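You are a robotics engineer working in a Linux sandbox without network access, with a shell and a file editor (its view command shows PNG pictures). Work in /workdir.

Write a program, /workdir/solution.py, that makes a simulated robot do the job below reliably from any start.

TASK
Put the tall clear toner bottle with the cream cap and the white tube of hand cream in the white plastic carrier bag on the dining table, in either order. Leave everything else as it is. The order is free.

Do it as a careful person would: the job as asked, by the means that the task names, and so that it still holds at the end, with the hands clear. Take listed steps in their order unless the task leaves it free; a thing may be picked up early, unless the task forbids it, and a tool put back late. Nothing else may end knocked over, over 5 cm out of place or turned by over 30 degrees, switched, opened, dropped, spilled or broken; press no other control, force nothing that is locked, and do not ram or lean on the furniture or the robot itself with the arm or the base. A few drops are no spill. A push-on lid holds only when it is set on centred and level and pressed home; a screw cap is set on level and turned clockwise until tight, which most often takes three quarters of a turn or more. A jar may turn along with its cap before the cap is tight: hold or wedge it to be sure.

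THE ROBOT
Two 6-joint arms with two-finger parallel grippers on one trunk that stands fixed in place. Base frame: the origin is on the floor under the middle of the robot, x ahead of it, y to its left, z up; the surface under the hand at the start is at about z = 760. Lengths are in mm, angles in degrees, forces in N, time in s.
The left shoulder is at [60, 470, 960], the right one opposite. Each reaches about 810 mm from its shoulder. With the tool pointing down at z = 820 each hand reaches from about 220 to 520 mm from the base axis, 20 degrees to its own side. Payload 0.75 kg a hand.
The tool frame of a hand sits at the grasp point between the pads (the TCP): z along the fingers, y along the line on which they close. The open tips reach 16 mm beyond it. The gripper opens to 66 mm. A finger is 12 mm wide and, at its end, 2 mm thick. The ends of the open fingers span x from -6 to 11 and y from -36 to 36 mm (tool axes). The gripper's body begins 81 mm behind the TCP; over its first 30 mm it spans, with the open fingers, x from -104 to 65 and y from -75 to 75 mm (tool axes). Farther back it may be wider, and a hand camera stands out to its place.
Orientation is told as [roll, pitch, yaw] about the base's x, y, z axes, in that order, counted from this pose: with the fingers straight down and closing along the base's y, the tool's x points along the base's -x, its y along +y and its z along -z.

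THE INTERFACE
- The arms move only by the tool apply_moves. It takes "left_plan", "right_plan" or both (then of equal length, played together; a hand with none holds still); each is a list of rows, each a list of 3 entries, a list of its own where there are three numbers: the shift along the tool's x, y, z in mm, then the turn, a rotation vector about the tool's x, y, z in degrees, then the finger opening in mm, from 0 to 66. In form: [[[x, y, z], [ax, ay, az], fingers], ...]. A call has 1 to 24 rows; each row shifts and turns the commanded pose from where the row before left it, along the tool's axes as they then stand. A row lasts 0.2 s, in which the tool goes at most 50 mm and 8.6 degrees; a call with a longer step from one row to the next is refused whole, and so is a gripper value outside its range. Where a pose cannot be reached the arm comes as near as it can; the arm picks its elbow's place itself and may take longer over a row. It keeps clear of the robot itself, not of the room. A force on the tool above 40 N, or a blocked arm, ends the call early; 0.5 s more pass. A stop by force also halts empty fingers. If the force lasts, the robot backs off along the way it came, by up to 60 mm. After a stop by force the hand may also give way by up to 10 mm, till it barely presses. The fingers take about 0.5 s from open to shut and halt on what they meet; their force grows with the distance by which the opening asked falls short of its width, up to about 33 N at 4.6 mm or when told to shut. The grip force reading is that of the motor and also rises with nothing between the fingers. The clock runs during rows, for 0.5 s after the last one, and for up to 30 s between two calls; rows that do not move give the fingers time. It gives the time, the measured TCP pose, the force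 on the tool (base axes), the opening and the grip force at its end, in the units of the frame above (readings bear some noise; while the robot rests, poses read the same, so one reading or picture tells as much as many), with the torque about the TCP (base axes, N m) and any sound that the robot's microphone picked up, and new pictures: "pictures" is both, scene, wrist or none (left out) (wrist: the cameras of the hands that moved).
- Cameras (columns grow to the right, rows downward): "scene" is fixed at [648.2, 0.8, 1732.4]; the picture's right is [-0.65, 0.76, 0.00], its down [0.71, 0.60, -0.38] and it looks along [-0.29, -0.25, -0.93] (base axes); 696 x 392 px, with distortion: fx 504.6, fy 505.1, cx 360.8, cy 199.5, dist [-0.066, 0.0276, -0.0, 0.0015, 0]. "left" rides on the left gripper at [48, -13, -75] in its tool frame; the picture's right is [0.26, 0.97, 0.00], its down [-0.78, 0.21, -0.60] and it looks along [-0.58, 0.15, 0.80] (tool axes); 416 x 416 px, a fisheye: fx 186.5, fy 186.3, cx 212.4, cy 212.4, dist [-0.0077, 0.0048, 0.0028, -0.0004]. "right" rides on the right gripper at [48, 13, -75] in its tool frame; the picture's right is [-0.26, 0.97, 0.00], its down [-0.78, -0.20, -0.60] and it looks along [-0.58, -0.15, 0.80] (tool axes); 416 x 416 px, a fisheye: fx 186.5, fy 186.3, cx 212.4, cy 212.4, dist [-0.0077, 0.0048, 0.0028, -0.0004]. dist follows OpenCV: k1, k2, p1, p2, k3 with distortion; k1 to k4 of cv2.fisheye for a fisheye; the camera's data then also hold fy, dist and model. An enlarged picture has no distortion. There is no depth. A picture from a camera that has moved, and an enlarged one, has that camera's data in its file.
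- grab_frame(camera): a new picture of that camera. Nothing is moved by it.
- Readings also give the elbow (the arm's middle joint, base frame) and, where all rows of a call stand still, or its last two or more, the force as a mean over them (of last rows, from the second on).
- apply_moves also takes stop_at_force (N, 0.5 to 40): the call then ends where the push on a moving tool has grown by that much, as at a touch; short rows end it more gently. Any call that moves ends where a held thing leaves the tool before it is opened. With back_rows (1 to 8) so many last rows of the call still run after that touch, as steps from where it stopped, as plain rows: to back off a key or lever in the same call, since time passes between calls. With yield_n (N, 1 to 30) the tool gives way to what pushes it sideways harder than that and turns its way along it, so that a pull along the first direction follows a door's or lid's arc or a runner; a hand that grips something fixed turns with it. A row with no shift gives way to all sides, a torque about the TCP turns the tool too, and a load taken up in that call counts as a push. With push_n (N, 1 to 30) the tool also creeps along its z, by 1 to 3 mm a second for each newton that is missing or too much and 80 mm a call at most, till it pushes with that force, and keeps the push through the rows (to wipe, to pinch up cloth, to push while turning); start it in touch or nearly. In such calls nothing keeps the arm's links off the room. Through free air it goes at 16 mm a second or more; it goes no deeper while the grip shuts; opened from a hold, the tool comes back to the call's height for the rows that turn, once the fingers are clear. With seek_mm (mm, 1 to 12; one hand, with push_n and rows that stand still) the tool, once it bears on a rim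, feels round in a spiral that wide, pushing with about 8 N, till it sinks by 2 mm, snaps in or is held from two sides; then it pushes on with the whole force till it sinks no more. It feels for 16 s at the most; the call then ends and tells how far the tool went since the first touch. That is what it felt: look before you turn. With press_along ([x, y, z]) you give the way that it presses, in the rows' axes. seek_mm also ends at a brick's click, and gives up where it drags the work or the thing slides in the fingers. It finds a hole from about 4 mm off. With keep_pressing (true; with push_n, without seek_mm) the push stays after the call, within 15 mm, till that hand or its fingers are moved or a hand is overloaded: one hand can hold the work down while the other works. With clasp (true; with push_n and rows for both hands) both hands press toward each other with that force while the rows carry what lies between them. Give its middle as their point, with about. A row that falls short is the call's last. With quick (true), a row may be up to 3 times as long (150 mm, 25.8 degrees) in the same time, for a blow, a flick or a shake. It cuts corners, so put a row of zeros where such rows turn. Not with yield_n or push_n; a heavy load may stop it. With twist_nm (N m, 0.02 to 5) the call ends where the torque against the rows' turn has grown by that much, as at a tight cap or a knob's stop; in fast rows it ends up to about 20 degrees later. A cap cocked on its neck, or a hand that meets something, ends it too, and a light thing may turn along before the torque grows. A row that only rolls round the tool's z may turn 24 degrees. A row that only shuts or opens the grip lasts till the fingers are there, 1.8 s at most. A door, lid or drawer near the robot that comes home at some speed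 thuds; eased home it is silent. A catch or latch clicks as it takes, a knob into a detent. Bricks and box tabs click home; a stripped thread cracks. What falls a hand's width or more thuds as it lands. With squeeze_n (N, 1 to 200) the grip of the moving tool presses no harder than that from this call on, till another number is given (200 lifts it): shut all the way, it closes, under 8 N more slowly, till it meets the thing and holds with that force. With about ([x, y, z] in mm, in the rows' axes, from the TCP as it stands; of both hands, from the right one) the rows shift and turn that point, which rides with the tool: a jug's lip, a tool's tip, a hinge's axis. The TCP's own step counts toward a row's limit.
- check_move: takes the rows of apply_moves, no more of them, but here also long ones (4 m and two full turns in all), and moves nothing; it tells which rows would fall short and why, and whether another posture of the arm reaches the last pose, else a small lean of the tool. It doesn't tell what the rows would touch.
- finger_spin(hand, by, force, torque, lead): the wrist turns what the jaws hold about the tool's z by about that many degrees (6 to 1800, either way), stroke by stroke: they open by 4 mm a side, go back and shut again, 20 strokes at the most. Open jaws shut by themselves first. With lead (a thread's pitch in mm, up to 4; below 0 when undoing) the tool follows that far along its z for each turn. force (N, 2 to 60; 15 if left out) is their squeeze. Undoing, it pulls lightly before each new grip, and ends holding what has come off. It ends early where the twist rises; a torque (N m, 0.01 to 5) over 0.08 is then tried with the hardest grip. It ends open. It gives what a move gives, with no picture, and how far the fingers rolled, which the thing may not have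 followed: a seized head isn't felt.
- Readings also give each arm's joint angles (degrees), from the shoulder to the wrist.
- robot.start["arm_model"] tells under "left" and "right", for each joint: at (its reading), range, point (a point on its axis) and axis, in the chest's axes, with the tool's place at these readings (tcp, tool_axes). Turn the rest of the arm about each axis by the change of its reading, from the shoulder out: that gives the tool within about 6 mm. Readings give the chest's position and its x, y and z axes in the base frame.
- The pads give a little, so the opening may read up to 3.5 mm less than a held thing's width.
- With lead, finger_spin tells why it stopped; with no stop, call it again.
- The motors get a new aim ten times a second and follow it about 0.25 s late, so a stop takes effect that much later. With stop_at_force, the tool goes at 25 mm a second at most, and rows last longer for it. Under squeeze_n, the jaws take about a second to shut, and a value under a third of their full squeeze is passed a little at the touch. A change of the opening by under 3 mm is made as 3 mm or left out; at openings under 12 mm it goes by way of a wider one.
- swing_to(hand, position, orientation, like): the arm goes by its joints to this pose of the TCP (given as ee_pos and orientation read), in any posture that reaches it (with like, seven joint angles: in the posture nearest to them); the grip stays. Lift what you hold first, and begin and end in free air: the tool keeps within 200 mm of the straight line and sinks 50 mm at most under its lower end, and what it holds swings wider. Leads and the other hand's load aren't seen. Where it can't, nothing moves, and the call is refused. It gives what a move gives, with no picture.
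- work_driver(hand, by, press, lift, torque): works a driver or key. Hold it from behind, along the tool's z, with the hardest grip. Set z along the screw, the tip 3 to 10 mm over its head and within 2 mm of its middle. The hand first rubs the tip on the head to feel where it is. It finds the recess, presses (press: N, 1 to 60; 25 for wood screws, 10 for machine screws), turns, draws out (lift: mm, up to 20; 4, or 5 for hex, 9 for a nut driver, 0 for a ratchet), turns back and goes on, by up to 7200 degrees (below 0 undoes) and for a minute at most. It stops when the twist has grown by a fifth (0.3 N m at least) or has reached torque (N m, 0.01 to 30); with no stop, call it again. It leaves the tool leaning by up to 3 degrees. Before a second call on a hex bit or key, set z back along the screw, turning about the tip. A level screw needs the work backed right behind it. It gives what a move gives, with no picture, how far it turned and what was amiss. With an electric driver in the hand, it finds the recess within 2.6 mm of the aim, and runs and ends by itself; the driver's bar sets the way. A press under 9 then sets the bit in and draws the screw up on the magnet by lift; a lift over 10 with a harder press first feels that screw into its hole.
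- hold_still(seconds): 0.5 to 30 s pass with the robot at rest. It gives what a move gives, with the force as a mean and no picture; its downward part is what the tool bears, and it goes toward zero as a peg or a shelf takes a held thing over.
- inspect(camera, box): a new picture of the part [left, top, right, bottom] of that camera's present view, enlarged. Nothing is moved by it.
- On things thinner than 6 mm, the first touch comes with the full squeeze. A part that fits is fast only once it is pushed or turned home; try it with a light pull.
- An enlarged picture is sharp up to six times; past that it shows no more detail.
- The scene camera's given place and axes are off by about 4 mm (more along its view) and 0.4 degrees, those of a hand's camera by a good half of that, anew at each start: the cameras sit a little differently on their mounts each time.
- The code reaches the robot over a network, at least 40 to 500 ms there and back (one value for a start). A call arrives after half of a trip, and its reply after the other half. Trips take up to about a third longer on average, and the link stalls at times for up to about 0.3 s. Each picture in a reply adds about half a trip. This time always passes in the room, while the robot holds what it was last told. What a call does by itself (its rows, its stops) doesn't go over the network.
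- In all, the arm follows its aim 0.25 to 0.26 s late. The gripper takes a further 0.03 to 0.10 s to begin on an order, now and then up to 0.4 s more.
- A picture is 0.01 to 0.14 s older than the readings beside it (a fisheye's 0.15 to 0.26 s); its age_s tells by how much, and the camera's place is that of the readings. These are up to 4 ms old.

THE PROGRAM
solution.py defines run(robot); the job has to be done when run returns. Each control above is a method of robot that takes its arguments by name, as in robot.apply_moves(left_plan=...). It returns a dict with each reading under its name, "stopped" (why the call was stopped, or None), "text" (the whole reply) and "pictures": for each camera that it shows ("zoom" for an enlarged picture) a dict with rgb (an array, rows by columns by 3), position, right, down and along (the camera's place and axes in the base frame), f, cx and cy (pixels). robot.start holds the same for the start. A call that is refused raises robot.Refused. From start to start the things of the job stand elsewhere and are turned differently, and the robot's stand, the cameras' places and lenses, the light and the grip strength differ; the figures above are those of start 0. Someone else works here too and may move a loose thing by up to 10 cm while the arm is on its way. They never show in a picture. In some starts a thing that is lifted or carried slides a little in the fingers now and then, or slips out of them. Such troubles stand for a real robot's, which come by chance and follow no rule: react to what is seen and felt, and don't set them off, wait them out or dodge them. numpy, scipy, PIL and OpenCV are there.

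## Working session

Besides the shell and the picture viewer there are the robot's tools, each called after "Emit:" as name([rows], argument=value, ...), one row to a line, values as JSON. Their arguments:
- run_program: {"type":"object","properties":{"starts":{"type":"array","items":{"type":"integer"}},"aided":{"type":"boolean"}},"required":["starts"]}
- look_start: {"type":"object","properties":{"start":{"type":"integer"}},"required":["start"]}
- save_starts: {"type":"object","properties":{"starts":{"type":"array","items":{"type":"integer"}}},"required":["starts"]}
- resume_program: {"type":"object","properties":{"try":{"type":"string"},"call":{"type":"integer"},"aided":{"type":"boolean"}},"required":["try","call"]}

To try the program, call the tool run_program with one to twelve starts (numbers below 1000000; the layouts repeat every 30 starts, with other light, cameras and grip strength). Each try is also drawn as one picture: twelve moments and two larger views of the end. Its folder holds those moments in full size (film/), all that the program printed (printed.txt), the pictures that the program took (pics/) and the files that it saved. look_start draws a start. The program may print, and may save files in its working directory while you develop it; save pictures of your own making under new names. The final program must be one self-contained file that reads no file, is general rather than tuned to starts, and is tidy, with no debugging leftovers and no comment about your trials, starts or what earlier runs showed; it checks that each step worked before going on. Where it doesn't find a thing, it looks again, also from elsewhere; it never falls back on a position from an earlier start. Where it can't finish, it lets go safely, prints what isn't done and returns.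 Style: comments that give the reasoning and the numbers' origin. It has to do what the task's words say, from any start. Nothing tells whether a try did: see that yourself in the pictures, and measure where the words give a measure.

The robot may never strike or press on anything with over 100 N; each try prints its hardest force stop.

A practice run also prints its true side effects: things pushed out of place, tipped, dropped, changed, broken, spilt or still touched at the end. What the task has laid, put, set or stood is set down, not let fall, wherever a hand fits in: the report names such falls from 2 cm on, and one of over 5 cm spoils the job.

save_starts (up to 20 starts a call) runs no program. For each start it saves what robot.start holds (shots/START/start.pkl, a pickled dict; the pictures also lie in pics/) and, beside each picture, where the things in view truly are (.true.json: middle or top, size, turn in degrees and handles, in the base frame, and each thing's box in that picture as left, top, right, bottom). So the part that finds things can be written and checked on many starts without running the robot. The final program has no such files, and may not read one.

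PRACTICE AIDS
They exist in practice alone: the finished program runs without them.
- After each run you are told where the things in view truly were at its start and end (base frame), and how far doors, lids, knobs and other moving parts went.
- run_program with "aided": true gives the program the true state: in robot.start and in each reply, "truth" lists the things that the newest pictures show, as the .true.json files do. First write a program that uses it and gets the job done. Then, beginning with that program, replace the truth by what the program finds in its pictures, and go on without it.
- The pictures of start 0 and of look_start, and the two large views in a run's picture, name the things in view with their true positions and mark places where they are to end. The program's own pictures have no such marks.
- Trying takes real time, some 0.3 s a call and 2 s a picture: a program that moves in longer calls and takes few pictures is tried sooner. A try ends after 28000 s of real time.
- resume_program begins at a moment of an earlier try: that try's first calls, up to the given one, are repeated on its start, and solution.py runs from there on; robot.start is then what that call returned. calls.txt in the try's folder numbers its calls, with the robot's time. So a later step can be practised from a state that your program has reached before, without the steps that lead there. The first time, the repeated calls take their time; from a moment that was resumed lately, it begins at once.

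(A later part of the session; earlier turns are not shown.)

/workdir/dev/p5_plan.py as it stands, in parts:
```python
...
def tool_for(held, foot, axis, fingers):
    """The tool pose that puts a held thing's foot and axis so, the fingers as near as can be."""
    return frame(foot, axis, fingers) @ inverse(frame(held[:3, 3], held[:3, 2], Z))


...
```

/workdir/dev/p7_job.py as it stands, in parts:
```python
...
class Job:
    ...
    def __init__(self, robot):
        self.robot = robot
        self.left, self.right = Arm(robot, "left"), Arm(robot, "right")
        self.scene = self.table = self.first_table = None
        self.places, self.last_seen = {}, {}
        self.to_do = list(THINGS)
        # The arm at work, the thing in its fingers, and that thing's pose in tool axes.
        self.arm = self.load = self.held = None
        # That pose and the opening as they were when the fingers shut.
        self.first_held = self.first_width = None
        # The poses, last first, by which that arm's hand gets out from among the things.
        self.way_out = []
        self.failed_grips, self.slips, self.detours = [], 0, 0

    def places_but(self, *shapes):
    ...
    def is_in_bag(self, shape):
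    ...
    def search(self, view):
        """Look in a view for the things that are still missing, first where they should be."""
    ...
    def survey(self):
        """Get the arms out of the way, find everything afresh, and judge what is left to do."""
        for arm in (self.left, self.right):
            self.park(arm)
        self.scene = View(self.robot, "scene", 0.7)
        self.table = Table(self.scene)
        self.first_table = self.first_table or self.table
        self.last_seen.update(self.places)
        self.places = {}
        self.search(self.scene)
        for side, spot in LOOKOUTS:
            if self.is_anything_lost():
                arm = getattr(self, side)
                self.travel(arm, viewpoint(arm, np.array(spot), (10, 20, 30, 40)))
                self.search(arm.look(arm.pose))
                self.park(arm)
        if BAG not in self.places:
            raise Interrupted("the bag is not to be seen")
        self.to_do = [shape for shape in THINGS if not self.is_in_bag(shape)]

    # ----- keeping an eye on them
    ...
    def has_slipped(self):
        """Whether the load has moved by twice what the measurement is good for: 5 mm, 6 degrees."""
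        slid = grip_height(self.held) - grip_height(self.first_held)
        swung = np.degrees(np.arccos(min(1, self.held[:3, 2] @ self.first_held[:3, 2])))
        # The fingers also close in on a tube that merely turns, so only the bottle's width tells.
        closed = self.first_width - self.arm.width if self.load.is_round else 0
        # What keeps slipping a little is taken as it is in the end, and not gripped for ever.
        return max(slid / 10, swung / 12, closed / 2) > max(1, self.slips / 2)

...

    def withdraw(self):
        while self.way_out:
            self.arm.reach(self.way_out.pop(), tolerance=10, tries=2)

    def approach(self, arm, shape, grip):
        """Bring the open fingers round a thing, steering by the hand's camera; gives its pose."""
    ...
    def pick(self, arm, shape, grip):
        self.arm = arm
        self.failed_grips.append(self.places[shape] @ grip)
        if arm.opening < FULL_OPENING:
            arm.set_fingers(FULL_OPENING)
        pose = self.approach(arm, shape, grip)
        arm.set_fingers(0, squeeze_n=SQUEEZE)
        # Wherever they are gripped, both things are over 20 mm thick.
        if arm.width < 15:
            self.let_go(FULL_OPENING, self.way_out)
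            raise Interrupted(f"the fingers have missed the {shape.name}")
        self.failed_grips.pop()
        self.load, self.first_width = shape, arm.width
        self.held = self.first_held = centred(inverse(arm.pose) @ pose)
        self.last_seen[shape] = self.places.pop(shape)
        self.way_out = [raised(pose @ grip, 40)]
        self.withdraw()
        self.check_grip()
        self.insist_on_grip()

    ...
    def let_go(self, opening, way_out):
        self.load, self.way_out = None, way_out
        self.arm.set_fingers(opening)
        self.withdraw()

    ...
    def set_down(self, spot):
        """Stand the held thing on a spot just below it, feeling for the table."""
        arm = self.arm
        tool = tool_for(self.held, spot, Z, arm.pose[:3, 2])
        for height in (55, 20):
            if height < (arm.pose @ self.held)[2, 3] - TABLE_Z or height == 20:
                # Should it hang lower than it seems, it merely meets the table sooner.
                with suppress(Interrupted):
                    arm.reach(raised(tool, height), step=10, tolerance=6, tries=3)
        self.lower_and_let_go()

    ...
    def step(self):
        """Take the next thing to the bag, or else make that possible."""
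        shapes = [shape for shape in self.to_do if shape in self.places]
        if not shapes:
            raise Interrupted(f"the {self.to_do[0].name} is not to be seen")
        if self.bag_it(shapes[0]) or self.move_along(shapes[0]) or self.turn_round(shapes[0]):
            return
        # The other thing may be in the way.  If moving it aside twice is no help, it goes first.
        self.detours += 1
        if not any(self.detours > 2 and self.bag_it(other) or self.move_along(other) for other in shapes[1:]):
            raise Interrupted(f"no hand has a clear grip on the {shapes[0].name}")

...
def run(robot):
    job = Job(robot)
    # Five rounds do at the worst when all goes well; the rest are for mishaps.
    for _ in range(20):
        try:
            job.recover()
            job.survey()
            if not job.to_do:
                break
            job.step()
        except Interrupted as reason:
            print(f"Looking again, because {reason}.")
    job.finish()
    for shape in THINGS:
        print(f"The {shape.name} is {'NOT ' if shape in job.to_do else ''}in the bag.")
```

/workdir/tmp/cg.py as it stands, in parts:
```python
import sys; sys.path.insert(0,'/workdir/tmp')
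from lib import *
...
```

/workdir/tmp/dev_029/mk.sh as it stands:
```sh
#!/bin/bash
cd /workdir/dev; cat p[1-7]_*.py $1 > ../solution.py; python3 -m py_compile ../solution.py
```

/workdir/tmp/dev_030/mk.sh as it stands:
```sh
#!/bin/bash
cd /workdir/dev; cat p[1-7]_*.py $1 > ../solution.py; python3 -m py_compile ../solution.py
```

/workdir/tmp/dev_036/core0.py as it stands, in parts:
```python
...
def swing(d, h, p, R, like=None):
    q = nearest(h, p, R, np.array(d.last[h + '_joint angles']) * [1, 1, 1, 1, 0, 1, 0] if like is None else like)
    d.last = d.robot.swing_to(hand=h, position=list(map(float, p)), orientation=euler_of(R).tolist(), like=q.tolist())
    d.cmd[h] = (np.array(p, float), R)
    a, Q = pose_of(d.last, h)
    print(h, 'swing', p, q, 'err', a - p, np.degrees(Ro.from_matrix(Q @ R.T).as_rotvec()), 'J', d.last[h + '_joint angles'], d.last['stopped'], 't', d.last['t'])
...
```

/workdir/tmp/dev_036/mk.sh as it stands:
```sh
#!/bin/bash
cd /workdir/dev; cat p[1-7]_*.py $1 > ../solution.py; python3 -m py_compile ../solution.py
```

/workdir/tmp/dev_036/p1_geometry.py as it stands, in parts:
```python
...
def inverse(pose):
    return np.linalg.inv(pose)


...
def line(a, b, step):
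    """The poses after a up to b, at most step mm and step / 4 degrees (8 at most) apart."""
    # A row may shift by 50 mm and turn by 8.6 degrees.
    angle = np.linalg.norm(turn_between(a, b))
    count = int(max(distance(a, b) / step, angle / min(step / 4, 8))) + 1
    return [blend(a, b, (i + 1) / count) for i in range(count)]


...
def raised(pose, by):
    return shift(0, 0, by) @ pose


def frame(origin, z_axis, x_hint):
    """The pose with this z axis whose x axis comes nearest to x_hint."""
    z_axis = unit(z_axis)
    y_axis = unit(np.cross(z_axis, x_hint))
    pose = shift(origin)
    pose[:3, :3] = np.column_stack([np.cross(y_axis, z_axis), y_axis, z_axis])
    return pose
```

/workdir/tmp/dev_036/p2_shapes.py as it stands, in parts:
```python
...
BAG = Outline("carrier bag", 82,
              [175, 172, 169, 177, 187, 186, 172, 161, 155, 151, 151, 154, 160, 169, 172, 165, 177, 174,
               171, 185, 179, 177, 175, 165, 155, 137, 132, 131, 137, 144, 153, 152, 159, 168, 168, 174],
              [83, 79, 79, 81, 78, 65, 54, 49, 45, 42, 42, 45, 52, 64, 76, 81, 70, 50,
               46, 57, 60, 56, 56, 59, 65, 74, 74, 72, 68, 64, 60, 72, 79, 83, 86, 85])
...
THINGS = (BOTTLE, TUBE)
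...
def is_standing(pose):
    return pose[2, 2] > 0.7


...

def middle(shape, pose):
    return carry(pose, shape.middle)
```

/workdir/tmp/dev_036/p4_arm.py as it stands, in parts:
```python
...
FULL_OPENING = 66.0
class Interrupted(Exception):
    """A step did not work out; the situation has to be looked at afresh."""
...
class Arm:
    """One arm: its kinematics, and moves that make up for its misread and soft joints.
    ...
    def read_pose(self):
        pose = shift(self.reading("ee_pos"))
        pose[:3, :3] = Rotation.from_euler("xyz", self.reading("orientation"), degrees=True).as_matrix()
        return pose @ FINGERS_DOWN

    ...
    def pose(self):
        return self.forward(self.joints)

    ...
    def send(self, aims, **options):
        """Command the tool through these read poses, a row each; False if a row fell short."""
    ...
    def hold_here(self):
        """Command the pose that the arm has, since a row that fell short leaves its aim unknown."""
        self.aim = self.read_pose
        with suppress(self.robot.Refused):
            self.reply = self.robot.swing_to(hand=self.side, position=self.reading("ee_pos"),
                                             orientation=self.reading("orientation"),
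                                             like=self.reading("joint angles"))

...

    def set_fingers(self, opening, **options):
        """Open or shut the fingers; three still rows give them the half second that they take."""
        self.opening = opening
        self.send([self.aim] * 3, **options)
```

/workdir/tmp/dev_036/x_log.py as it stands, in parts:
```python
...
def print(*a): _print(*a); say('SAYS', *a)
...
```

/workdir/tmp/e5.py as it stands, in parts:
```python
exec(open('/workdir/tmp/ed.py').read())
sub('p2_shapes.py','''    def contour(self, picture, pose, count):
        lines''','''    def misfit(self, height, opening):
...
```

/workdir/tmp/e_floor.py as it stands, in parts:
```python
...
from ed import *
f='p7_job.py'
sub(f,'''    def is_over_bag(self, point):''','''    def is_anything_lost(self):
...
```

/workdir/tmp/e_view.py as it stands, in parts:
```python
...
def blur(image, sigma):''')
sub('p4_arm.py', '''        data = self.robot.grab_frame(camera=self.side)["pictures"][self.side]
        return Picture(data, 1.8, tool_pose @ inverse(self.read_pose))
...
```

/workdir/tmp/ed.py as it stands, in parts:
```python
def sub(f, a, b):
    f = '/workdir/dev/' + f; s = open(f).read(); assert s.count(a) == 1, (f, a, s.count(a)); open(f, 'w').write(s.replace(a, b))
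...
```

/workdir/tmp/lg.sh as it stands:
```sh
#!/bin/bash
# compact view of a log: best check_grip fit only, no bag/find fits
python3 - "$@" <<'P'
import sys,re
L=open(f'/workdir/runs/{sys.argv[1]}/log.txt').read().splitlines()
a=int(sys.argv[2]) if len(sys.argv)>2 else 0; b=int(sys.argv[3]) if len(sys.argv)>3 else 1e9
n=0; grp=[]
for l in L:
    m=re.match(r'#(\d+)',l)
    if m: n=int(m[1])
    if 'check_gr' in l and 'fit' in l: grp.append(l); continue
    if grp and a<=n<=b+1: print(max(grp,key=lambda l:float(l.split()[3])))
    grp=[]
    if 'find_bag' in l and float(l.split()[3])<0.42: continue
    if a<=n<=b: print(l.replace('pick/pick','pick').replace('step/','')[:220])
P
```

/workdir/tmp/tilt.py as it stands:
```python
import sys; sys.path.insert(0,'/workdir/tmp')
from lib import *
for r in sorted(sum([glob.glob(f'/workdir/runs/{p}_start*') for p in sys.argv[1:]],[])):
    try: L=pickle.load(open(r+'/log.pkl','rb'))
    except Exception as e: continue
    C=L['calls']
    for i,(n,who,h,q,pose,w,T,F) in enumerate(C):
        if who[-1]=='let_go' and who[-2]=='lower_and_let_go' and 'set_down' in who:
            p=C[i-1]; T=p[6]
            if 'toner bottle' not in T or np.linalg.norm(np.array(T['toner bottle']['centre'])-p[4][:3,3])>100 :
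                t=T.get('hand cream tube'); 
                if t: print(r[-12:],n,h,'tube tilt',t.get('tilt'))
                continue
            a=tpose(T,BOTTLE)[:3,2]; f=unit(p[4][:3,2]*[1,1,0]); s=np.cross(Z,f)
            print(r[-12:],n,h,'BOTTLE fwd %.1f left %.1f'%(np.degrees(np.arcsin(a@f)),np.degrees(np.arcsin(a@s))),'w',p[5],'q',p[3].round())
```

```bash
cd /workdir; cat > tmp/e_710.py <<'E'
import sys; sys.path.insert(0,'/workdir/tmp')
from ed import *
f='p7_job.py'
sub('p2_shapes.py','''def middle(shape, pose):''','''def swing(held, earlier):
    """The angle between a thing's axes in two poses."""
    return np.degrees(np.arccos(min(1, held[:3, 2] @ earlier[:3, 2])))


def swung_back(held, earlier):
    """A thing's pose in tool axes, turned about the TCP till its axis points as it did earlier."""
    now, then = (frame(np.zeros(3), pose[:3, 2], held[:3, 0]) for pose in (held, earlier))
    return then @ inverse(now) @ held


def middle(shape, pose):''')
sub(f,'''        swung = np.degrees(np.arccos(min(1, self.held[:3, 2] @ self.first_held[:3, 2])))
''','')
sub(f,'''max(slid / 10, swung / 12, closed / 2)''','''max(slid / 10, swing(self.held, self.first_held) / 12, closed / 2)''')
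sub(f,'''        arm = self.arm
        tool = tool_for(self.held, spot, Z, arm.pose[:3, 2])
''','''        arm = self.arm
        # The bottle topples from 13 degrees on, so a slant that is seen only to 6 degrees is
        # trusted less than the one at which the fingers shut, unless the two plainly differ.
        if swing(self.held, self.first_held) < 9:
            self.held = swung_back(self.held, self.first_held)
        tool = tool_for(self.held, spot, Z, arm.pose[:3, 2])
''')
sub(f,'''    def withdraw(self):
        while''','''    def withdraw(self):
        """Get the hand out from among the things, with nothing in it but a known load."""
        if self.arm and self.arm.opening == 0 and not self.load:
            self.arm.set_fingers(FULL_OPENING)
        while''')
sub(f,'''        pose = self.approach(arm, shape, grip)
        arm.set_fingers(0''','''        pose = self.approach(arm, shape, grip)
        if not is_standing(pose):
            arm.ease_off()
        arm.set_fingers(0''')
sub(f,'''            self.let_go(FULL_OPENING, self.way_out)
            raise''','''            raise''')
sub('p4_arm.py','''    def set_fingers(self''','''    def ease_off(self):
        """Raise an aim that lies well under the hand, so that its tips don't bear on the table."""
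        lag = self.read_pose[2, 3] - self.aim[2, 3]
        # Friction alone accounts for up to 8 mm.
        if lag > 8:
            self.send(line(self.aim, raised(self.aim, lag), 15))

    def set_fingers(self''')
sub(f,'''        self.failed_grips, self.slips, self.detours = [], 0, 0
''','''        self.failed_grips, self.slips, self.detours, self.vain_searches = [], 0, 0, 0
''')
sub(f,'''        if BAG not in self.places:
            raise Interrupted("the bag is not to be seen")
        self.to_do = [shape for shape in THINGS if not self.is_in_bag(shape)]
''','''        self.vain_searches += 1
        if BAG not in self.places:
            raise Interrupted("the bag is not to be seen")
        self.to_do = [shape for shape in THINGS if not self.is_in_bag(shape)]
        if self.to_do and not self.places.keys() & self.to_do:
            raise Interrupted(f"the {self.to_do[0].name} is not to be seen")
        self.vain_searches = 0
''')
sub(f,'''        if not shapes:
            raise Interrupted(f"the {self.to_do[0].name} is not to be seen")
''','')
sub(f,'''        except Interrupted as reason:
            print(f"Looking again, because {reason}.")
''','''        except Interrupted as reason:
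            print(f"Interrupted, because {reason}.")
            # What four searches in a row from all cameras have not found is off the table.
            if job.vain_searches == 4:
                break
''')
E
python3 tmp/e_710.py; bash dev/mk.sh x_log.py; awk 'length>110' dev/p*.py; tail -22 dev/p7_job.py; bash tmp/lg.sh 038_start740 130 300 | grep -v "search/find\|confirm_\|travel" | cut -c1-170 | head -150
```

```text
            with suppress(Interrupted):
                self.park(arm)


def run(robot):
    job = Job(robot)
    # Five rounds do at the worst when all goes well; the rest are for mishaps.
    for _ in range(20):
        try:
            job.recover()
            job.survey()
            if not job.to_do:
                break
            job.step()
        except Interrupted as reason:
            print(f"Interrupted, because {reason}.")
            # What four searches in a row from all cameras have not found is off the table.
            if job.vain_searches == 4:
                break
    job.finish()
    for shape in THINGS:
        print(f"The {shape.name} is {'NOT ' if shape in job.to_do else ''}in the bag.")
#130 t184 stand/set_down l3 w37.6 [448 76 837] d[2 -3 19] F11 han[447 82 852]t2
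#131 t185 set_down/lower_an l1 w36.5 [448 77 832] d[1 -2 5] F12 han[446 84 846]t2
#132 t186 set_down/lower_an l1 w36.4 [448 77 826] d[0 -2 6] F14 han[446 84 841]t2
#133 t186 set_down/lower_an l1 w36.2 [448 78 821] d[0 -2 5] F13 han[446 85 836]t2
#134 t187 set_down/lower_an l1 w36.4 [447 77 817] d[1 -2 5] F14 han[445 85 831]t2
#135 t188 set_down/lower_an l1 w36.4 [448 76 816] d[0 -1 0] F14 han[446 84 831]t2
#136 t189 set_down/lower_an l1 w36.4 [449 75 815] d[-1 1 -5] F18 han[447 82 831]t2
#137 t190 lower_an/let_go l3 w66.1 [448 76 809] d[0 -1 -3] F10 han[447 80 830]t0
#138 t192 let_go/withdraw l4 w66.1 [427 111 815] d[20 -36 -9] F17
#139 t192 let_go/withdraw l1 w66.1 [427 111 830] d[1 1 -4] F17
#140 t194 let_go/withdraw l4 w66.1 [408 149 845] d[21 -36 -5] F15
SURVEY [('han', '[-191 266 70]'), ('ton', '[-23 18 24]')] bag [636 -196 760] yaw -1 todo ['han']
PICK right hand cream tube [451 74 760] standing angle 70 h 57 across 18 q [54 52 82 0 -25 0] cost 0.06
#149 t211 bag_it/pick r3 w66.1 [301 -565 1096] d[-1 2 4] F3
     fit calibrat/sight han 0.41 moved [-3 -3 2] err [1 -9 2]
     cal right [ 1.2  0.  -0.1 -3.8 -0.9  0.8] [ 0.8 -2.7  0.2]
     fit calibrat/sight han 0.50 moved [-1 1 1] err [4 -5 1]
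     cal right [ 1.2  0.1 -0.1 -3.7 -1.   0.9] [ 0.4 -2.9  0.1]
#158 t223 pick/approach r2 w66.1 [415 24 843] d[-11 -17 4] F15
     fit approach/sight han 0.41 moved [0 1 -1] err [3 -4 0]
#160 t224 pick/approach r2 w66.1 [428 43 833] d[-12 -18 3] F16
     fit approach/sight han 0.36 moved [1 0 0] err [4 -4 0]
#162 t226 pick/approach r4 w66.1 [453 79 816] d[-25 -34 9] F18
#163 t228 bag_it/pick r3 w41.0 [452 81 816] d[1 0 -7] F17
#164 t229 pick/withdraw r3 w42.8 [451 76 828] d[2 4 -20] F21 han[445 76 831]t2
#165 t230 pick/withdraw r2 w41.2 [452 79 858] d[1 -1 -9] F22 han[446 79 860]t2
     fit pick/check_gr han 0.36 moved [11 0 4] s 68 off [2 0 -5] ang 19 err [3 -4 0]
SAYS Looking again, because the hand cream tube has slipped in the fingers.
     fit recover/check_gr han 0.37 moved [0 0 -1] s 67 off [2 0 -5] ang 19 err [3 -4 1]
#168 t234 recover/set_down r2 w42.1 [453 80 864] d[1 0 13] F10 han[445 79 832]t6
#169 t235 recover/set_down r2 w18.2 [453 80 864] d[1 -1 3] F7 han[446 80 831]t3
#170 t236 recover/set_down r2 w18.2 [453 82 864] d[0 -5 -13] F19 han[446 81 831]t3
#171 t237 set_down/lower_an r1 w18.2 [454 82 864] d[-2 -8 -30] F19 han[446 82 831]t4
#172 t239 lower_an/let_go r3 w66.1 [451 79 840] d[1 -4 -11] F7 han[443 79 830]t0
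#173 t240 let_go/withdraw r4 w66.1 [429 43 851] d[22 32 -22] F19
#174 t241 let_go/withdraw r2 w66.1 [429 48 878] d[1 -4 -11] F19
#175 t242 let_go/withdraw r4 w66.1 [404 13 894] d[26 34 0] F18
SURVEY [('han', '[-195 266 70]'), ('ton', '[-24 18 23]')] bag [636 -195 760] yaw -1 todo ['han']
PICK right hand cream tube [447 75 760] standing angle 70 h 57 across 89 q [55 52 83 0 -25 0] cost 0.05
     fit calibrat/sight han 0.39 moved [0 0 -1] err [4 -4 -1]
     cal right [ 1.2  0.1 -0.1 -3.7 -1.   0.8] [ 0.5 -3.   0.1]
     fit calibrat/sight han 0.34 moved [1 2 1] err [5 -2 1]
     cal right [ 1.2  0.1 -0.1 -3.7 -1.   0.9] [ 0.4 -3.4  0. ]
#192 t269 pick/approach r2 w66.1 [412 25 843] d[-12 -17 5] F14
     fit approach/sight han 0.35 moved [-2 0 -1] err [3 -3 -1]
#194 t271 pick/approach r2 w66.1 [423 44 830] d[-12 -18 5] F17
     fit approach/sight han 0.35 moved [3 3 0] err [6 0 -1]
#196 t272 pick/approach r4 w66.1 [449 82 815] d[-25 -38 8] F18
#197 t274 bag_it/pick r3 w30.2 [450 83 815] d[1 -1 -6] F17 han[442 80 830]t0
#198 t275 pick/withdraw r3 w30.2 [450 78 829] d[2 3 -20] F21 han[443 76 844]t2
#199 t276 pick/withdraw r2 w30.2 [450 80 854] d[2 -1 -4] F21 han[443 78 869]t0
     fit pick/check_gr han 0.34 moved [0 -1 -7] s 54 off [4 -1 -11] ang 19 err [2 -7 1]
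#201 t281 lay_in_b/carry_to r14 w0.0 [466 61 942] d[-8 18 -65] F5 han[325 71 773]t99 heard: thud stopped in row 10 (right hand): the held thing left the tool; the command
SAYS Looking again, because the right arm stopped in row 10 (right hand): the held thing left the tool; the commanded pose is now the measured one.
     fit recover/check_gr han 0.06 moved [-16 -3 8] s 44 off [0 -2 0] ang 16 err [150 -10 193]
SAYS Looking again, because the hand cream tube is not in the fingers.
SURVEY [('han', '[-313 254 13]'), ('ton', '[-24 17 24]')] bag [636 -195 760] yaw -1 todo ['han']
PICK right hand cream tube [398 67 783] LYING angle 70 h 56 across 0 q [71 60 51 -30 63 -98] cost 3.03
#225 t303 bag_it/pick r3 w65.5 [301 -567 1092] d[-1 4 8] F6
     fit calibrat/sight han 0.62 moved [-1 -1 2] err [3 -6 2]
     cal right [ 1.2  0.1 -0.1 -3.7 -1.1  1. ] [ 0.2 -2.8 -0. ]
     fit calibrat/sight han 0.69 moved [0 3 2] err [4 -2 2]
     cal right [ 1.2  0.2 -0.1 -3.7 -1.1  1. ] [ 0.1 -4.2  0.1]
#235 t318 pick/approach r2 w65.5 [308 68 844] d[-9 -3 15] F24
     fit approach/sight han 0.70 moved [-1 0 0] err [3 -2 1]
#237 t320 pick/approach r2 w65.5 [320 69 821] d[-14 -1 17] F24
     fit approach/sight han 0.65 moved [0 -1 -1] err [3 -3 0]
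#239 t321 pick/approach r4 w65.5 [340 68 780] d[-21 1 34] F25
#240 t323 bag_it/pick r3 w44.3 [341 70 780] d[-1 -2 -7] F13 han[325 75 773]t99
#241 t325 pick/withdraw r3 w45.0 [340 63 794] d[1 5 -21] F18 han[323 67 788]t85
#242 t326 pick/withdraw r2 w0.0 [342 70 821] d[-2 -3 -7] F8 han[307 69 773]t99 stopped in row 2 (right hand): the held thing left the tool; the commanded pose is now the 
SAYS Looking again, because the right arm stopped in row 2 (right hand): the held thing left the tool; the commanded pose is now the measured one.
     fit recover/check_gr han 0.25 moved [-11 1 10] s 54 off [-13 3 19] ang 33 err [17 0 27]
SAYS Looking again, because the hand cream tube is not in the fingers.
SURVEY [('han', '[-332 252 13]'), ('ton', '[-24 18 24]')] bag [637 -196 760] yaw -1 todo ['han']
PICK left hand cream tube [380 63 783] LYING angle 82 h 62 across 0 q [-64 36 94 21 44 103] cost 2.02
     fit calibrat/sight han 0.75 moved [-5 -1 1] err [0 -5 1]
     cal left [ 1.7  0.2 -0.2 -3.8  1.1 -2.7] [ 3.3  2.6 -0.4]
     fit calibrat/sight han 0.75 moved [-4 9 -2] err [0 4 -2]
     cal left [ 2.   0.2 -0.4 -3.7  1.4 -3.3] [ 3.2 -0.5 -0.7]
#275 t364 pick/approach l2 w66.1 [295 69 846] d[1 -6 21] F7
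     fit approach/sight han 0.77 moved [0 0 -1] err [2 2 -3]
#277 t366 pick/approach l2 w66.1 [303 71 821] d[-10 1 21] F7
     fit approach/sight han 0.76 moved [0 0 -1] err [1 2 -3]
#279 t367 pick/approach l4 w65.7 [313 75 774] d[-12 -1 43] F17 han[307 72 773]t99
#280 t368 pick/approach l1 w66.1 [316 72 775] d[-3 2 -2] F15
#281 t370 move_alo/pick l3 w46.4 [317 71 775] d[-3 -2 1] F12 han[308 74 773]t99
#282 t371 pick/withdraw l3 w46.4 [312 76 800] d[0 -9 -24] F10 han[304 81 798]t98
#283 t372 pick/withdraw l2 w46.4 [314 71 818] d[-3 -2 0] F8 han[306 75 815]t98
     fit pick/check_gr han 0.65 moved [1 -5 -2] s 61 off [0 -4 2] ang 5 err [0 1 -1]
#285 t376 stand/carry_to l11 w46.4 [411 17 891] d[-91 49 -58] F15 han[403 16 888]t105
#286 t380 stand/carry_to l16 w46.1 [501 -60 948] d[-74 75 -49] F19 han[495 -63 953]t64
#287 t383 stand/carry_to l11 w46.1 [480 -54 956] d[22 -10 3] F21 han[477 -55 965]t29
#288 t386 stand/carry_to l11 w46.1 [446 -1 877] d[33 -58 85] F23 han[445 -4 887]t4
     fit carry_to/check_gr han 0.45 moved [1 0 -1] s 62 off [0 -4 0] ang 6 err [-4 4 -2]
#290 t388 stand/set_down l4 w46.1 [444 1 842] d[1 -1 38] F22 han[443 -2 852]t3
#291 t389 set_down/lower_an l1 w46.1 [444 1 837] d[0 -1 9] F23 han[443 -2 846]t3
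#292 t390 set_down/lower_an l1 w46.1 [444 1 832] d[0 -1 9] F24 han[443 -2 842]t3
#293 t391 set_down/lower_an l1 w46.1 [444 1 826] d[-1 -1 8] F23 han[443 -2 837]t3
#294 t392 set_down/lower_an l1 w46.1 [444 1 822] d[0 -1 8] F24 han[443 -2 832]t3
#295 t392 set_down/lower_an l1 w46.1 [446 0 821] d[-2 0 4] F24 han[445 -3 831]t3
#296 t393 set_down/lower_an l1 w46.1 [446 -1 821] d[-3 1 -1] F25 han[445 -4 831]t3
#297 t395 lower_an/let_go l3 w66.1 [445 -1 816] d[-2 1 -1] F11 han[443 -5 830]t0
#298 t396 let_go/withdraw l4 w66.1 [461 37 811] d[-20 -37 3] F24
#299 t397 let_go/withdraw l2 w66.1 [463 40 820] d[-2 -1 5] F24
#300 t399 let_go/withdraw l4 w66.1 [486 79 823] d[-22 -36 16] F26
```

```bash
cd /workdir; cat > dev/x_stop.py <<'E'

# ===== injection: the second shutting of the fingers ends in a stop =====
_set = Arm.set_fingers
def _set_fingers(self, opening, **options):
    _set(self, opening, **options)
    if opening == 0:
        STATE['shuts'] = STATE.get('shuts', 0) + 1
        if STATE['shuts'] == 2:
            self.hold_here(); raise Interrupted('INJECTED stop')
Arm.set_fingers = _set_fingers
E
bash dev/mk.sh "x_log.py x_stop.py"
```

```text
(no output)
```

Emit:
run_program(starts=[710,530,680], aided=true)

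```text
start 710: the program ran to its end; ended at 398 s after 239 calls; force stops 0; side effects: none; picture: runs/039_start710/film.png
truly, at the start (base frame, mm): toner bottle middle [389.0, 298.0, 859.0], turned 148.0 degrees; plastic carrier bag middle [644.0, -198.0, 806.0]; hand cream tube middle [527.0, 289.0, 830.0], turned -144.0 degrees; toner bottle cap middle [389.0, 298.0, 953.0], turned 148.0 degrees
truly, at the end (base frame, mm): toner bottle middle [612.0, -161.0, 784.0], turned 16.0 degrees; plastic carrier bag middle [629.0, -193.0, 795.0]; hand cream tube middle [557.0, -186.0, 775.0], turned 0.0 degrees
truly, parts that move: wipe pack lid turns from 0 (shut) to 160 (open) degrees: -0 at the start, -0 to -0 on the way, -0 at the end
Interrupted, because INJECTED stop.
The toner bottle is in the bag.
The hand cream tube is in the bag.

start 530: the program ran to its end; ended at 304 s after 208 calls; force stops 0; side effects: none; picture: runs/039_start530/film.png
truly, at the start (base frame, mm): toner bottle middle [389.0, 298.0, 859.0], turned 148.0 degrees; plastic carrier bag middle [644.0, -198.0, 806.0]; hand cream tube middle [527.0, 289.0, 830.0], turned -144.0 degrees; toner bottle cap middle [389.0, 298.0, 953.0], turned 148.0 degrees
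truly, at the end (base frame, mm): toner bottle middle [622.0, -161.0, 784.0], turned -171.0 degrees; plastic carrier bag middle [632.0, -191.0, 793.0]; hand cream tube middle [548.0, -179.0, 773.0], turned -1.0 degrees
truly, parts that move: wipe pack lid turns from 0 (shut) to 160 (open) degrees: -0 at the start, -0 to -0 on the way, -0 at the end
Interrupted, because INJECTED stop.
The toner bottle is in the bag.
The hand cream tube is in the bag.

start 680: the program ran to its end; ended at 386 s after 262 calls; force stops 0; side effects: none; picture: runs/039_start680/film.png
truly, at the start (base frame, mm): toner bottle middle [389.0, 298.0, 859.0], turned 148.0 degrees; plastic carrier bag middle [644.0, -198.0, 806.0]; hand cream tube middle [527.0, 289.0, 830.0], turned -144.0 degrees; toner bottle cap middle [389.0, 298.0, 953.0], turned 148.0 degrees
truly, at the end (base frame, mm): toner bottle middle [619.0, -164.0, 784.0], turned -168.0 degrees; plastic carrier bag middle [630.0, -195.0, 795.0]; hand cream tube middle [552.0, -178.0, 773.0], turned 1.0 degrees
truly, parts that move: wipe pack lid turns from 0 (shut) to 160 (open) degrees: -0 at the start, -0 to -0 on the way, -0 at the end
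Interrupted, because INJECTED stop.
The toner bottle is in the bag.
The hand cream tube is in the bag.
```

```bash
cd /workdir; python3 tmp/tilt.py 039; grep -A5 -B2 INJECTED runs/039_start710/log.txt | cut -c1-170; grep -h "PICK\|SAYS" runs/039_*/log.txt | cut -c1-150; grep -c thud runs/039_*/log.txt
```

```text
039_start530 44 left BOTTLE fwd 1.3 left 3.0 w 41.8 q [-47.  34. 119.   2. -49.   2.]
039_start530 154 left tube tilt 1
039_start680 59 left BOTTLE fwd 0.4 left 2.2 w 42.1 q [-46.  33. 118.   3. -47.   1.]
039_start680 202 left tube tilt 3
039_start710 43 left BOTTLE fwd 0.4 left 3.0 w 41.4 q [-46.  34. 118.   3. -48.   2.]
039_start710 159 left tube tilt 4
HOLD ASTRAY 6 mm 0 deg
#71 t125 bag_it/pick rS w42.6 [450 93 860] d[0 0 0] F9
SAYS Interrupted, because INJECTED stop.
#72 t127 recover/withdraw r3 w65.5 [450 92 854] d[0 1 5] F4
#73 t130 recover/withdraw r7 w65.5 [396 18 860] d[54 74 -1] F18
#74 t131 recover/withdraw r2 w65.5 [397 21 880] d[1 1 9] F11
#75 t135 park/travel r15 w65.5 [497 -149 1031] d[-83 169 -121] F12
#76 t138 park/travel r11 w65.5 [463 -433 1053] d[40 269 1] F13
PICK left toner bottle [387 303 760] standing angle 75 h 99 across 12 q [-51 45 93 50 103 -147] cost 0.86
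PICK right toner bottle [437 94 760] standing angle 75 h 99 across 90 q [56 49 83 0 -27 0] cost 0.00
SAYS Interrupted, because INJECTED stop.
PICK right toner bottle [437 95 760] standing angle 75 h 99 across 90 q [56 49 83 0 -27 0] cost 0.00
PICK left hand cream tube [525 292 760] standing angle 70 h 57 across 34 q [-21 35 126 0 -52 0] cost 0.00
PICK right hand cream tube [439 74 760] standing angle 70 h 57 across 44 q [55 51 85 0 -26 0] cost 0.00
SAYS The toner bottle is in the bag.
SAYS The hand cream tube is in the bag.
PICK left toner bottle [383 307 760] standing angle 75 h 99 across 12 q [-51 44 94 50 102 -148] cost 0.85
PICK right toner bottle [445 95 760] standing angle 75 h 99 across 34 q [56 50 81 0 -26 0] cost 0.01
SAYS Interrupted, because INJECTED stop.
PICK right toner bottle [445 96 760] standing angle 75 h 99 across 35 q [55 50 82 0 -26 0] cost 0.00
PICK left hand cream tube [522 297 760] standing angle 70 h 57 across 34 q [-21 36 126 0 -51 0] cost 0.00
PICK right hand cream tube [442 77 760] standing angle 70 h 57 across 41 q [55 52 84 0 -26 0] cost 0.01
SAYS The toner bottle is in the bag.
SAYS The hand cream tube is in the bag.
PICK left toner bottle [385 295 760] standing angle 75 h 99 across 13 q [-52 45 92 51 103 -147] cost 0.86
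PICK right toner bottle [443 89 760] standing angle 75 h 99 across 88 q [56 49 83 0 -27 0] cost 0.00
SAYS Interrupted, because INJECTED stop.
PICK right toner bottle [446 87 760] standing angle 75 h 99 across 88 q [55 49 83 0 -27 0] cost 0.00
PICK left hand cream tube [523 285 760] standing angle 70 h 57 across 32 q [-22 35 126 0 -51 0] cost 0.00
PICK right hand cream tube [445 77 760] standing angle 70 h 57 across 43 q [55 52 82 0 -25 0] cost 0.06
SAYS The toner bottle is in the bag.
SAYS The hand cream tube is in the bag.
runs/039_start530/log.txt:0
runs/039_start680/log.txt:0
runs/039_start710/log.txt:0
```

```bash
cd /workdir; for s in 706 703 708 710; do grep -h "SURVEY" runs/037_start$s/log.txt | uniq | head -6 | cut -c1-140; echo; done; bash tmp/lg.sh 037_start706 20 140 | grep -v "search/find\|confirm_\|travel\|approach\|calibrat" | cut -c1-150
```

```text
SURVEY [('ton', '[-240 353 101]'), ('han', '[-91 388 70]')] bag [646 -244 760] yaw 1 todo ['ton', 'han']
SURVEY [('han', '[-123 338 70]'), ('ton', '[-10 -4 23]')] bag [630 -208 760] yaw -6 todo ['han']
SURVEY [('han', '[-228 263 70]'), ('ton', '[-10 -5 23]')] bag [630 -207 760] yaw -7 todo ['han']
SURVEY [('ton', '[-3 1 24]'), ('han', '[-77 15 14]')] bag [629 -211 760] yaw -5 todo []

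SURVEY [('ton', '[-219 330 101]'), ('han', '[-171 449 70]')] bag [698 -254 760] yaw 0 todo ['ton', 'han']
SURVEY [('han', '[-157 447 70]'), ('ton', '[-34 18 23]')] bag [686 -252 760] yaw 0 todo ['han']
SURVEY [('han', '[-248 334 70]'), ('ton', '[-32 18 23]')] bag [684 -251 760] yaw 0 todo ['han']
SURVEY [('ton', '[-8 23 23]')] bag [674 -254 760] yaw 0 todo []

SURVEY [('ton', '[-381 299 100]'), ('han', '[-123 474 70]')] bag [648 -197 760] yaw 0 todo ['ton', 'han']
SURVEY [('han', '[-163 448 70]'), ('ton', '[-29 21 23]')] bag [641 -186 760] yaw -6 todo ['han']
SURVEY [('han', '[-217 243 70]'), ('ton', '[-27 20 21]')] bag [641 -186 760] yaw -5 todo ['han']
SURVEY [] bag [636 -176 760] yaw -10 todo []

SURVEY [('ton', '[-241 501 100]'), ('han', '[-103 488 70]')] bag [639 -200 760] yaw 2 todo ['ton', 'han']
SURVEY [('ton', '[-131 231 24]'), ('han', '[-104 488 70]')] bag [640 -200 760] yaw 1 todo ['ton', 'han']
SURVEY [('han', '[-103 488 70]')] bag [639 -200 760] yaw 2 todo ['ton', 'han']
SURVEY [('han', '[-190 285 70]')] bag [640 -200 760] yaw 2 todo ['ton', 'han']
SURVEY [('han', '[-48 20 10]')] bag [612 -197 760] yaw -6 todo ['ton']
SURVEY [('han', '[-48 21 10]')] bag [611 -197 760] yaw -6 todo ['ton']

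#24 t32 bag_it/pick r3 w40.7 [398 108 860] d[-1 1 -3] F14
#25 t34 pick/withdraw r3 w40.7 [396 107 871] d[1 3 -14] F24
#26 t35 pick/withdraw r2 w40.7 [398 108 901] d[-1 0 -3] F21
     fit pick/check_gr ton 0.26 moved [1 -1 -1] s 99 off [2 -1 -4] ang 20
#28 t39 lay_in_b/carry_to r12 w40.7 [501 9 946] d[-102 98 -20] F10
#29 t42 lay_in_b/carry_to r11 w40.7 [569 -187 1008] d[-66 198 -29] F12
#30 t45 lay_in_b/carry_to r11 w40.7 [603 -308 994] d[-34 119 41] F31
#31 t46 lay_in_b/carry_to r1 w40.7 [615 -305 969] d[-8 -6 28] F31
     fit carry_to/check_gr ton 0.33 moved [1 0 -1] s 99 off [2 -2 -6] ang 21
#34 t49 bag_it/lay_in_b r1 w40.7 [621 -309 970] d[-3 2 1] F31
#35 t51 bag_it/lay_in_b r8 w40.0 [621 -299 870] d[3 -12 102] F7
#36 t52 bag_it/lay_in_b r1 w40.0 [618 -299 862] d[2 -1 4] F10
#37 t53 bag_it/lay_in_b r3 w40.0 [607 -266 840] d[10 -33 20] F27
#38 t54 bag_it/lay_in_b r1 w40.0 [610 -261 842] d[0 -3 -1] F27
#39 t55 bag_it/lay_in_b r3 w40.0 [607 -232 829] d[7 -30 15] F11
#40 t56 bag_it/lay_in_b r3 w40.0 [602 -210 813] d[6 -21 14] F8
#41 t57 bag_it/lay_in_b r1 w40.0 [599 -213 806] d[2 1 3] F16
#42 t58 bag_it/lay_in_b r4 w40.0 [603 -215 787] d[-2 -1 19] F4
#43 t60 lay_in_b/let_go r3 w55.0 [603 -214 785] d[-1 -3 -2] F10
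#44 t60 let_go/withdraw r2 w55.0 [603 -213 796] d[-2 -4 -14] F18
#45 t61 let_go/withdraw r1 w55.0 [609 -212 806] d[-1 -2 1] F16
#46 t63 let_go/withdraw r3 w55.0 [597 -232 827] d[16 19 -8] F29
#47 t64 let_go/withdraw r5 w55.0 [592 -255 891] d[9 21 -44] F26
SURVEY [('han', '[-123 338 70]'), ('ton', '[-10 -4 23]')] bag [630 -208 760] yaw -6 todo ['han']
PICK left hand cream tube [546 141 760] standing angle 70 h 57 across 71 q [-34 42 106 0 -39 0] cost 0.00
     cal left [-0.  -0.1 -0.1  0.4 -0.9  0.1] [ 6.9 -2.4  0.3]
     cal left [-0.8  0.1 -0.1  2.4 -1.3 -0.7] [ 3.1 -0.7  0.1]
#68 t95 move_alo/pick l3 w32.0 [560 136 814] d[1 1 -3] F14
#69 t96 pick/withdraw l3 w32.0 [557 135 834] d[4 1 -23] F19
#70 t97 pick/withdraw l2 w32.0 [559 135 854] d[0 0 -3] F18
     fit pick/check_gr han 0.56 moved [0 1 -1] s 55 off [2 1 -5] ang 19
#72 t101 stand/carry_to l11 w32.0 [445 74 883] d[112 62 -10] F6
     fit carry_to/check_gr han 0.55 moved [0 0 -1] s 56 off [2 1 -7] ang 19
#74 t104 stand/set_down l2 w32.0 [444 74 871] d[-1 1 5] F5
#75 t105 stand/set_down l4 w32.0 [440 75 832] d[1 0 33] F15
#76 t106 stand/set_down l1 w32.0 [443 74 832] d[-1 1 -3] F11
#77 t107 set_down/lower_an l1 w32.0 [445 74 831] d[2 0 3] F12
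#78 t108 set_down/lower_an l1 w32.0 [444 74 826] d[2 0 3] F15
#79 t108 set_down/lower_an l1 w32.0 [444 74 821] d[1 0 3] F14
#80 t109 set_down/lower_an l1 w32.0 [445 74 816] d[1 0 3] F14
#81 t110 set_down/lower_an l1 w32.0 [445 73 815] d[1 0 -1] F17
#82 t111 set_down/lower_an l1 w32.0 [447 73 814] d[-1 2 -6] F18
#83 t112 lower_an/let_go l3 w66.0 [446 73 808] d[0 1 -4] F13
#84 t114 let_go/withdraw l4 w66.0 [417 103 813] d[28 -30 -9] F17
#85 t114 let_go/withdraw l1 w66.0 [417 103 828] d[0 1 -4] F17
#86 t116 let_go/withdraw l4 w66.0 [388 133 844] d[29 -30 -4] F18
SURVEY [('han', '[-228 263 70]'), ('ton', '[-10 -5 23]')] bag [630 -207 760] yaw -7 todo ['han']
PICK right hand cream tube [434 81 760] standing angle 70 h 57 across 29 q [56 51 84 0 -26 0] cost 0.01
#95 t133 bag_it/pick r3 w66.0 [302 -561 1098] d[-1 1 2] F4
     cal right [-0.   0.1 -0.   0.2  0.6 -2.3] [ 1.9  0.3 -0.1]
     cal right [-0.   0.1 -0.1  0.2  0.6 -2.7] [ 1.8  0.6 -0.1]
#109 t150 bag_it/pick r3 w38.9 [435 87 814] d[0 0 -3] F16
#110 t151 pick/withdraw r3 w38.0 [435 84 830] d[0 3 -18] F23
#111 t152 pick/withdraw r2 w37.7 [437 85 854] d[0 0 -2] F23
     fit pick/check_gr han 0.54 moved [0 -2 -5] s 54 off [3 -2 -8] ang 20
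#113 t157 lay_in_b/carry_to r14 w37.7 [480 35 930] d[-43 51 -52] F10
#114 t160 lay_in_b/carry_to r11 w36.1 [529 -86 935] d[-47 121 19] F14
     fit carry_to/check_gr han 0.49 moved [-2 0 -3] s 53 off [4 -2 -10] ang 19
#116 t164 lay_in_b/carry_to r11 w36.1 [556 -209 924] d[-25 123 23] F31
#117 t165 lay_in_b/carry_to r2 w36.1 [558 -233 924] d[0 21 -2] F32
     fit carry_to/check_gr han 0.37 moved [-2 0 0] s 54 off [3 -2 -10] ang 19
#120 t169 bag_it/lay_in_b r7 w36.1 [562 -225 836] d[-3 -10 87] F8
#121 t170 bag_it/lay_in_b r1 w36.1 [559 -225 829] d[1 -2 0] F5
#122 t171 bag_it/lay_in_b r3 w36.1 [557 -197 817] d[0 -30 6] F9
#123 t173 bag_it/lay_in_b r4 w36.1 [555 -172 801] d[-1 -27 9] F8
#124 t174 bag_it/lay_in_b r4 w36.1 [557 -168 779] d[-3 -7 17] F21
#125 t176 lay_in_b/let_go r3 w52.7 [559 -168 780] d[-5 -4 -8] F21
#126 t177 let_go/withdraw r2 w53.1 [557 -170 789] d[-3 -3 -17] F20
#127 t177 let_go/withdraw r1 w53.1 [562 -165 798] d[-4 -3 -5] F14
#128 t179 let_go/withdraw r3 w53.1 [554 -181 817] d[11 18 -11] F27
#129 t179 let_go/withdraw r1 w53.1 [552 -183 826] d[4 1 7] F27
#130 t181 let_go/withdraw r5 w53.1 [551 -202 883] d[5 17 -39] F15
SURVEY [('ton', '[-3 1 24]'), ('han', '[-77 15 14]')] bag [629 -211 760] yaw -5 todo []
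SAYS The toner bottle is in the bag.
SAYS The hand cream tube is in the bag.
```

```bash
cd /workdir; cat > tmp/drag.py <<'E'
import sys; sys.path.insert(0,'/workdir/tmp')
from lib import *
import re
rows=[]
for r in sorted(sum([glob.glob(f'/workdir/runs/{p}_start*') for p in sys.argv[1:]],[])):
    try: L=open(r+'/log.txt').read().splitlines()
    except Exception: continue
    bag=None; pend=None; best=None; grp=[]
    for l in L:
        if 'check_gr' in l and 'fit' in l: grp.append(l); continue
        if grp: best=max(grp,key=lambda l:float(l.split()[3])); grp=[]
        if l.startswith('PICK'): pick=l
        if 'lay_in_b/let_go' in l: pend=(pick,best)
        if l.startswith('SURVEY'):
            m=re.search(r'bag \[(\S+) (\S+) \S+\] yaw (\S+)',l); nb=np.array([float(m[1]),float(m[2])])
            if pend and bag is not None:
                p,b=pend; ang=float(re.search(r'ang (\S+)',b)[1]); nom=90-float(re.search(r'angle (\d+)',p)[1]); s=float(re.search(r' s (\S+)',b)[1])
                rows.append((p.split()[2][:3],r[-12:],nom,ang-nom,s,re.search(r'off (\[.*?\])',b)[1],nb-bag))
            bag=nb; pend=None
for k in ('ton','han'):
    R=[x for x in rows if x[0]==k]; d=np.array([x[-1] for x in R]); n=np.linalg.norm(d,axis=1); b=np.array([x[3] for x in R])
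    print(k,len(R),'mean',d.mean(0),'norm mean %.1f'%n.mean(),'pct',np.percentile(n,[50,75,90,100]),'corr bias/dy %.2f bias/dx %.2f'%(np.corrcoef(b,d[:,1])[0,1],np.corrcoef(b,d[:,0])[0,1]))
    for x in sorted(R,key=lambda x:-np.linalg.norm(x[-1]))[:12]: print('  ',*x)
    for lo,hi in ((-20,1.5),(1.5,3.5),(3.5,5.5),(5.5,40)):
        m=(b>lo)&(b<=hi); print('   bias',lo,hi,m.sum(),d[m].mean(0),n[m].mean().round(1))
E
python3 tmp/drag.py 026 027 028 029 030 035 036 037 038 039
```

```text
ton 71 mean [-10.5   7.5] norm mean 14.8 pct [13.  16.4 18.4 94.1] corr bias/dy 0.03 bias/dx -0.01
   ton 028_start335 3.0 3.0 105.0 [0 -1 -4] [-4. 94.]
   ton 037_start706 15.0 6.0 99.0 [2 -2 -6] [-16.  36.]
   ton 026_start272 15.0 2.0 121.0 [2 -2 -5] [-32.  15.]
   ton 028_start330 30.0 0.0 102.0 [-2 -2 4] [-14.  26.]
   ton 027_start272 15.0 3.0 99.0 [3 -2 -9] [-23.  14.]
   ton 027_start304 15.0 3.0 96.0 [0 -1 -1] [-25.  -3.]
   ton 030_start529 30.0 5.0 108.0 [5 2 -7] [-21.   1.]
   ton 038_start530 15.0 3.0 96.0 [1 0 -2] [-14.  12.]
   ton 027_start309 15.0 10.0 100.0 [4 1 -9] [-17.   7.]
   ton 030_start530 15.0 1.0 98.0 [-1 0 4] [-15.   9.]
   ton 026_start267 15.0 -2.0 101.0 [2 -1 -8] [-16.  -7.]
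   ton 035_start528 15.0 3.0 98.0 [0 -2 0] [-14.  10.]
   bias -20 1.5 15 [-10.2   4.9] 12.8
   bias 1.5 3.5 29 [-10.8   9.8] 16.9
   bias 3.5 5.5 20 [-9.7  6.6] 12.9
   bias 5.5 40 7 [-11.9   6.4] 16.0
han 75 mean [-3.9  1. ] norm mean 6.9 pct [ 5.   8.1 13.5 29.6] corr bias/dy -0.28 bias/dx 0.02
   han 027_start302 20.0 -5.0 54.0 [1 0 -3] [-29.   6.]
   han 037_start710 20.0 -3.0 57.0 [2 1 -7] [-28.   3.]
   han 036_start680 20.0 -1.0 54.0 [1 3 -4] [-19.  -2.]
   han 027_start304 20.0 -1.0 54.0 [1 0 -3] [-16.  -8.]
   han 026_start272 20.0 -20.0 39.0 [0 -2 -5] [-11.  14.]
   han 030_start523 20.0 -2.0 57.0 [2 1 -5] [-15.   1.]
   han 036_start664 20.0 -2.0 54.0 [1 -1 -2] [12. -9.]
   han 028_start335 30.0 -1.0 55.0 [1 -1 -2] [ 4. 13.]
   han 027_start301 20.0 -1.0 50.0 [6 0 -16] [-12.  -6.]
   han 030_start527 20.0 -2.0 55.0 [1 -1 -4] [-12.   6.]
   han 028_start333 20.0 -2.0 54.0 [3 4 -10] [-13.  -1.]
   han 038_start770 20.0 -1.0 53.0 [2 0 -6] [-13.  -1.]
   bias -20 1.5 73 [-3.7  0.8] 6.7
   bias 1.5 3.5 0 [nan nan] nan
   bias 3.5 5.5 1 [-11.   0.] 11.0
   bias 5.5 40 0 [nan nan] nan/workdir/tmp/drag.py:25: RuntimeWarning: Mean of empty slice.
  m=(b>lo)&(b<=hi); print('   bias',lo,hi,m.sum(),d[m].mean(0),n[m].mean().round(1))
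numpy/_core/_methods.py:136: RuntimeWarning: invalid value encountered in divide
  ret = um.true_divide(
numpy/_core/_methods.py:144: RuntimeWarning: invalid value encountered in scalar divide
  ret = ret.dtype.type(ret / rcount)
```

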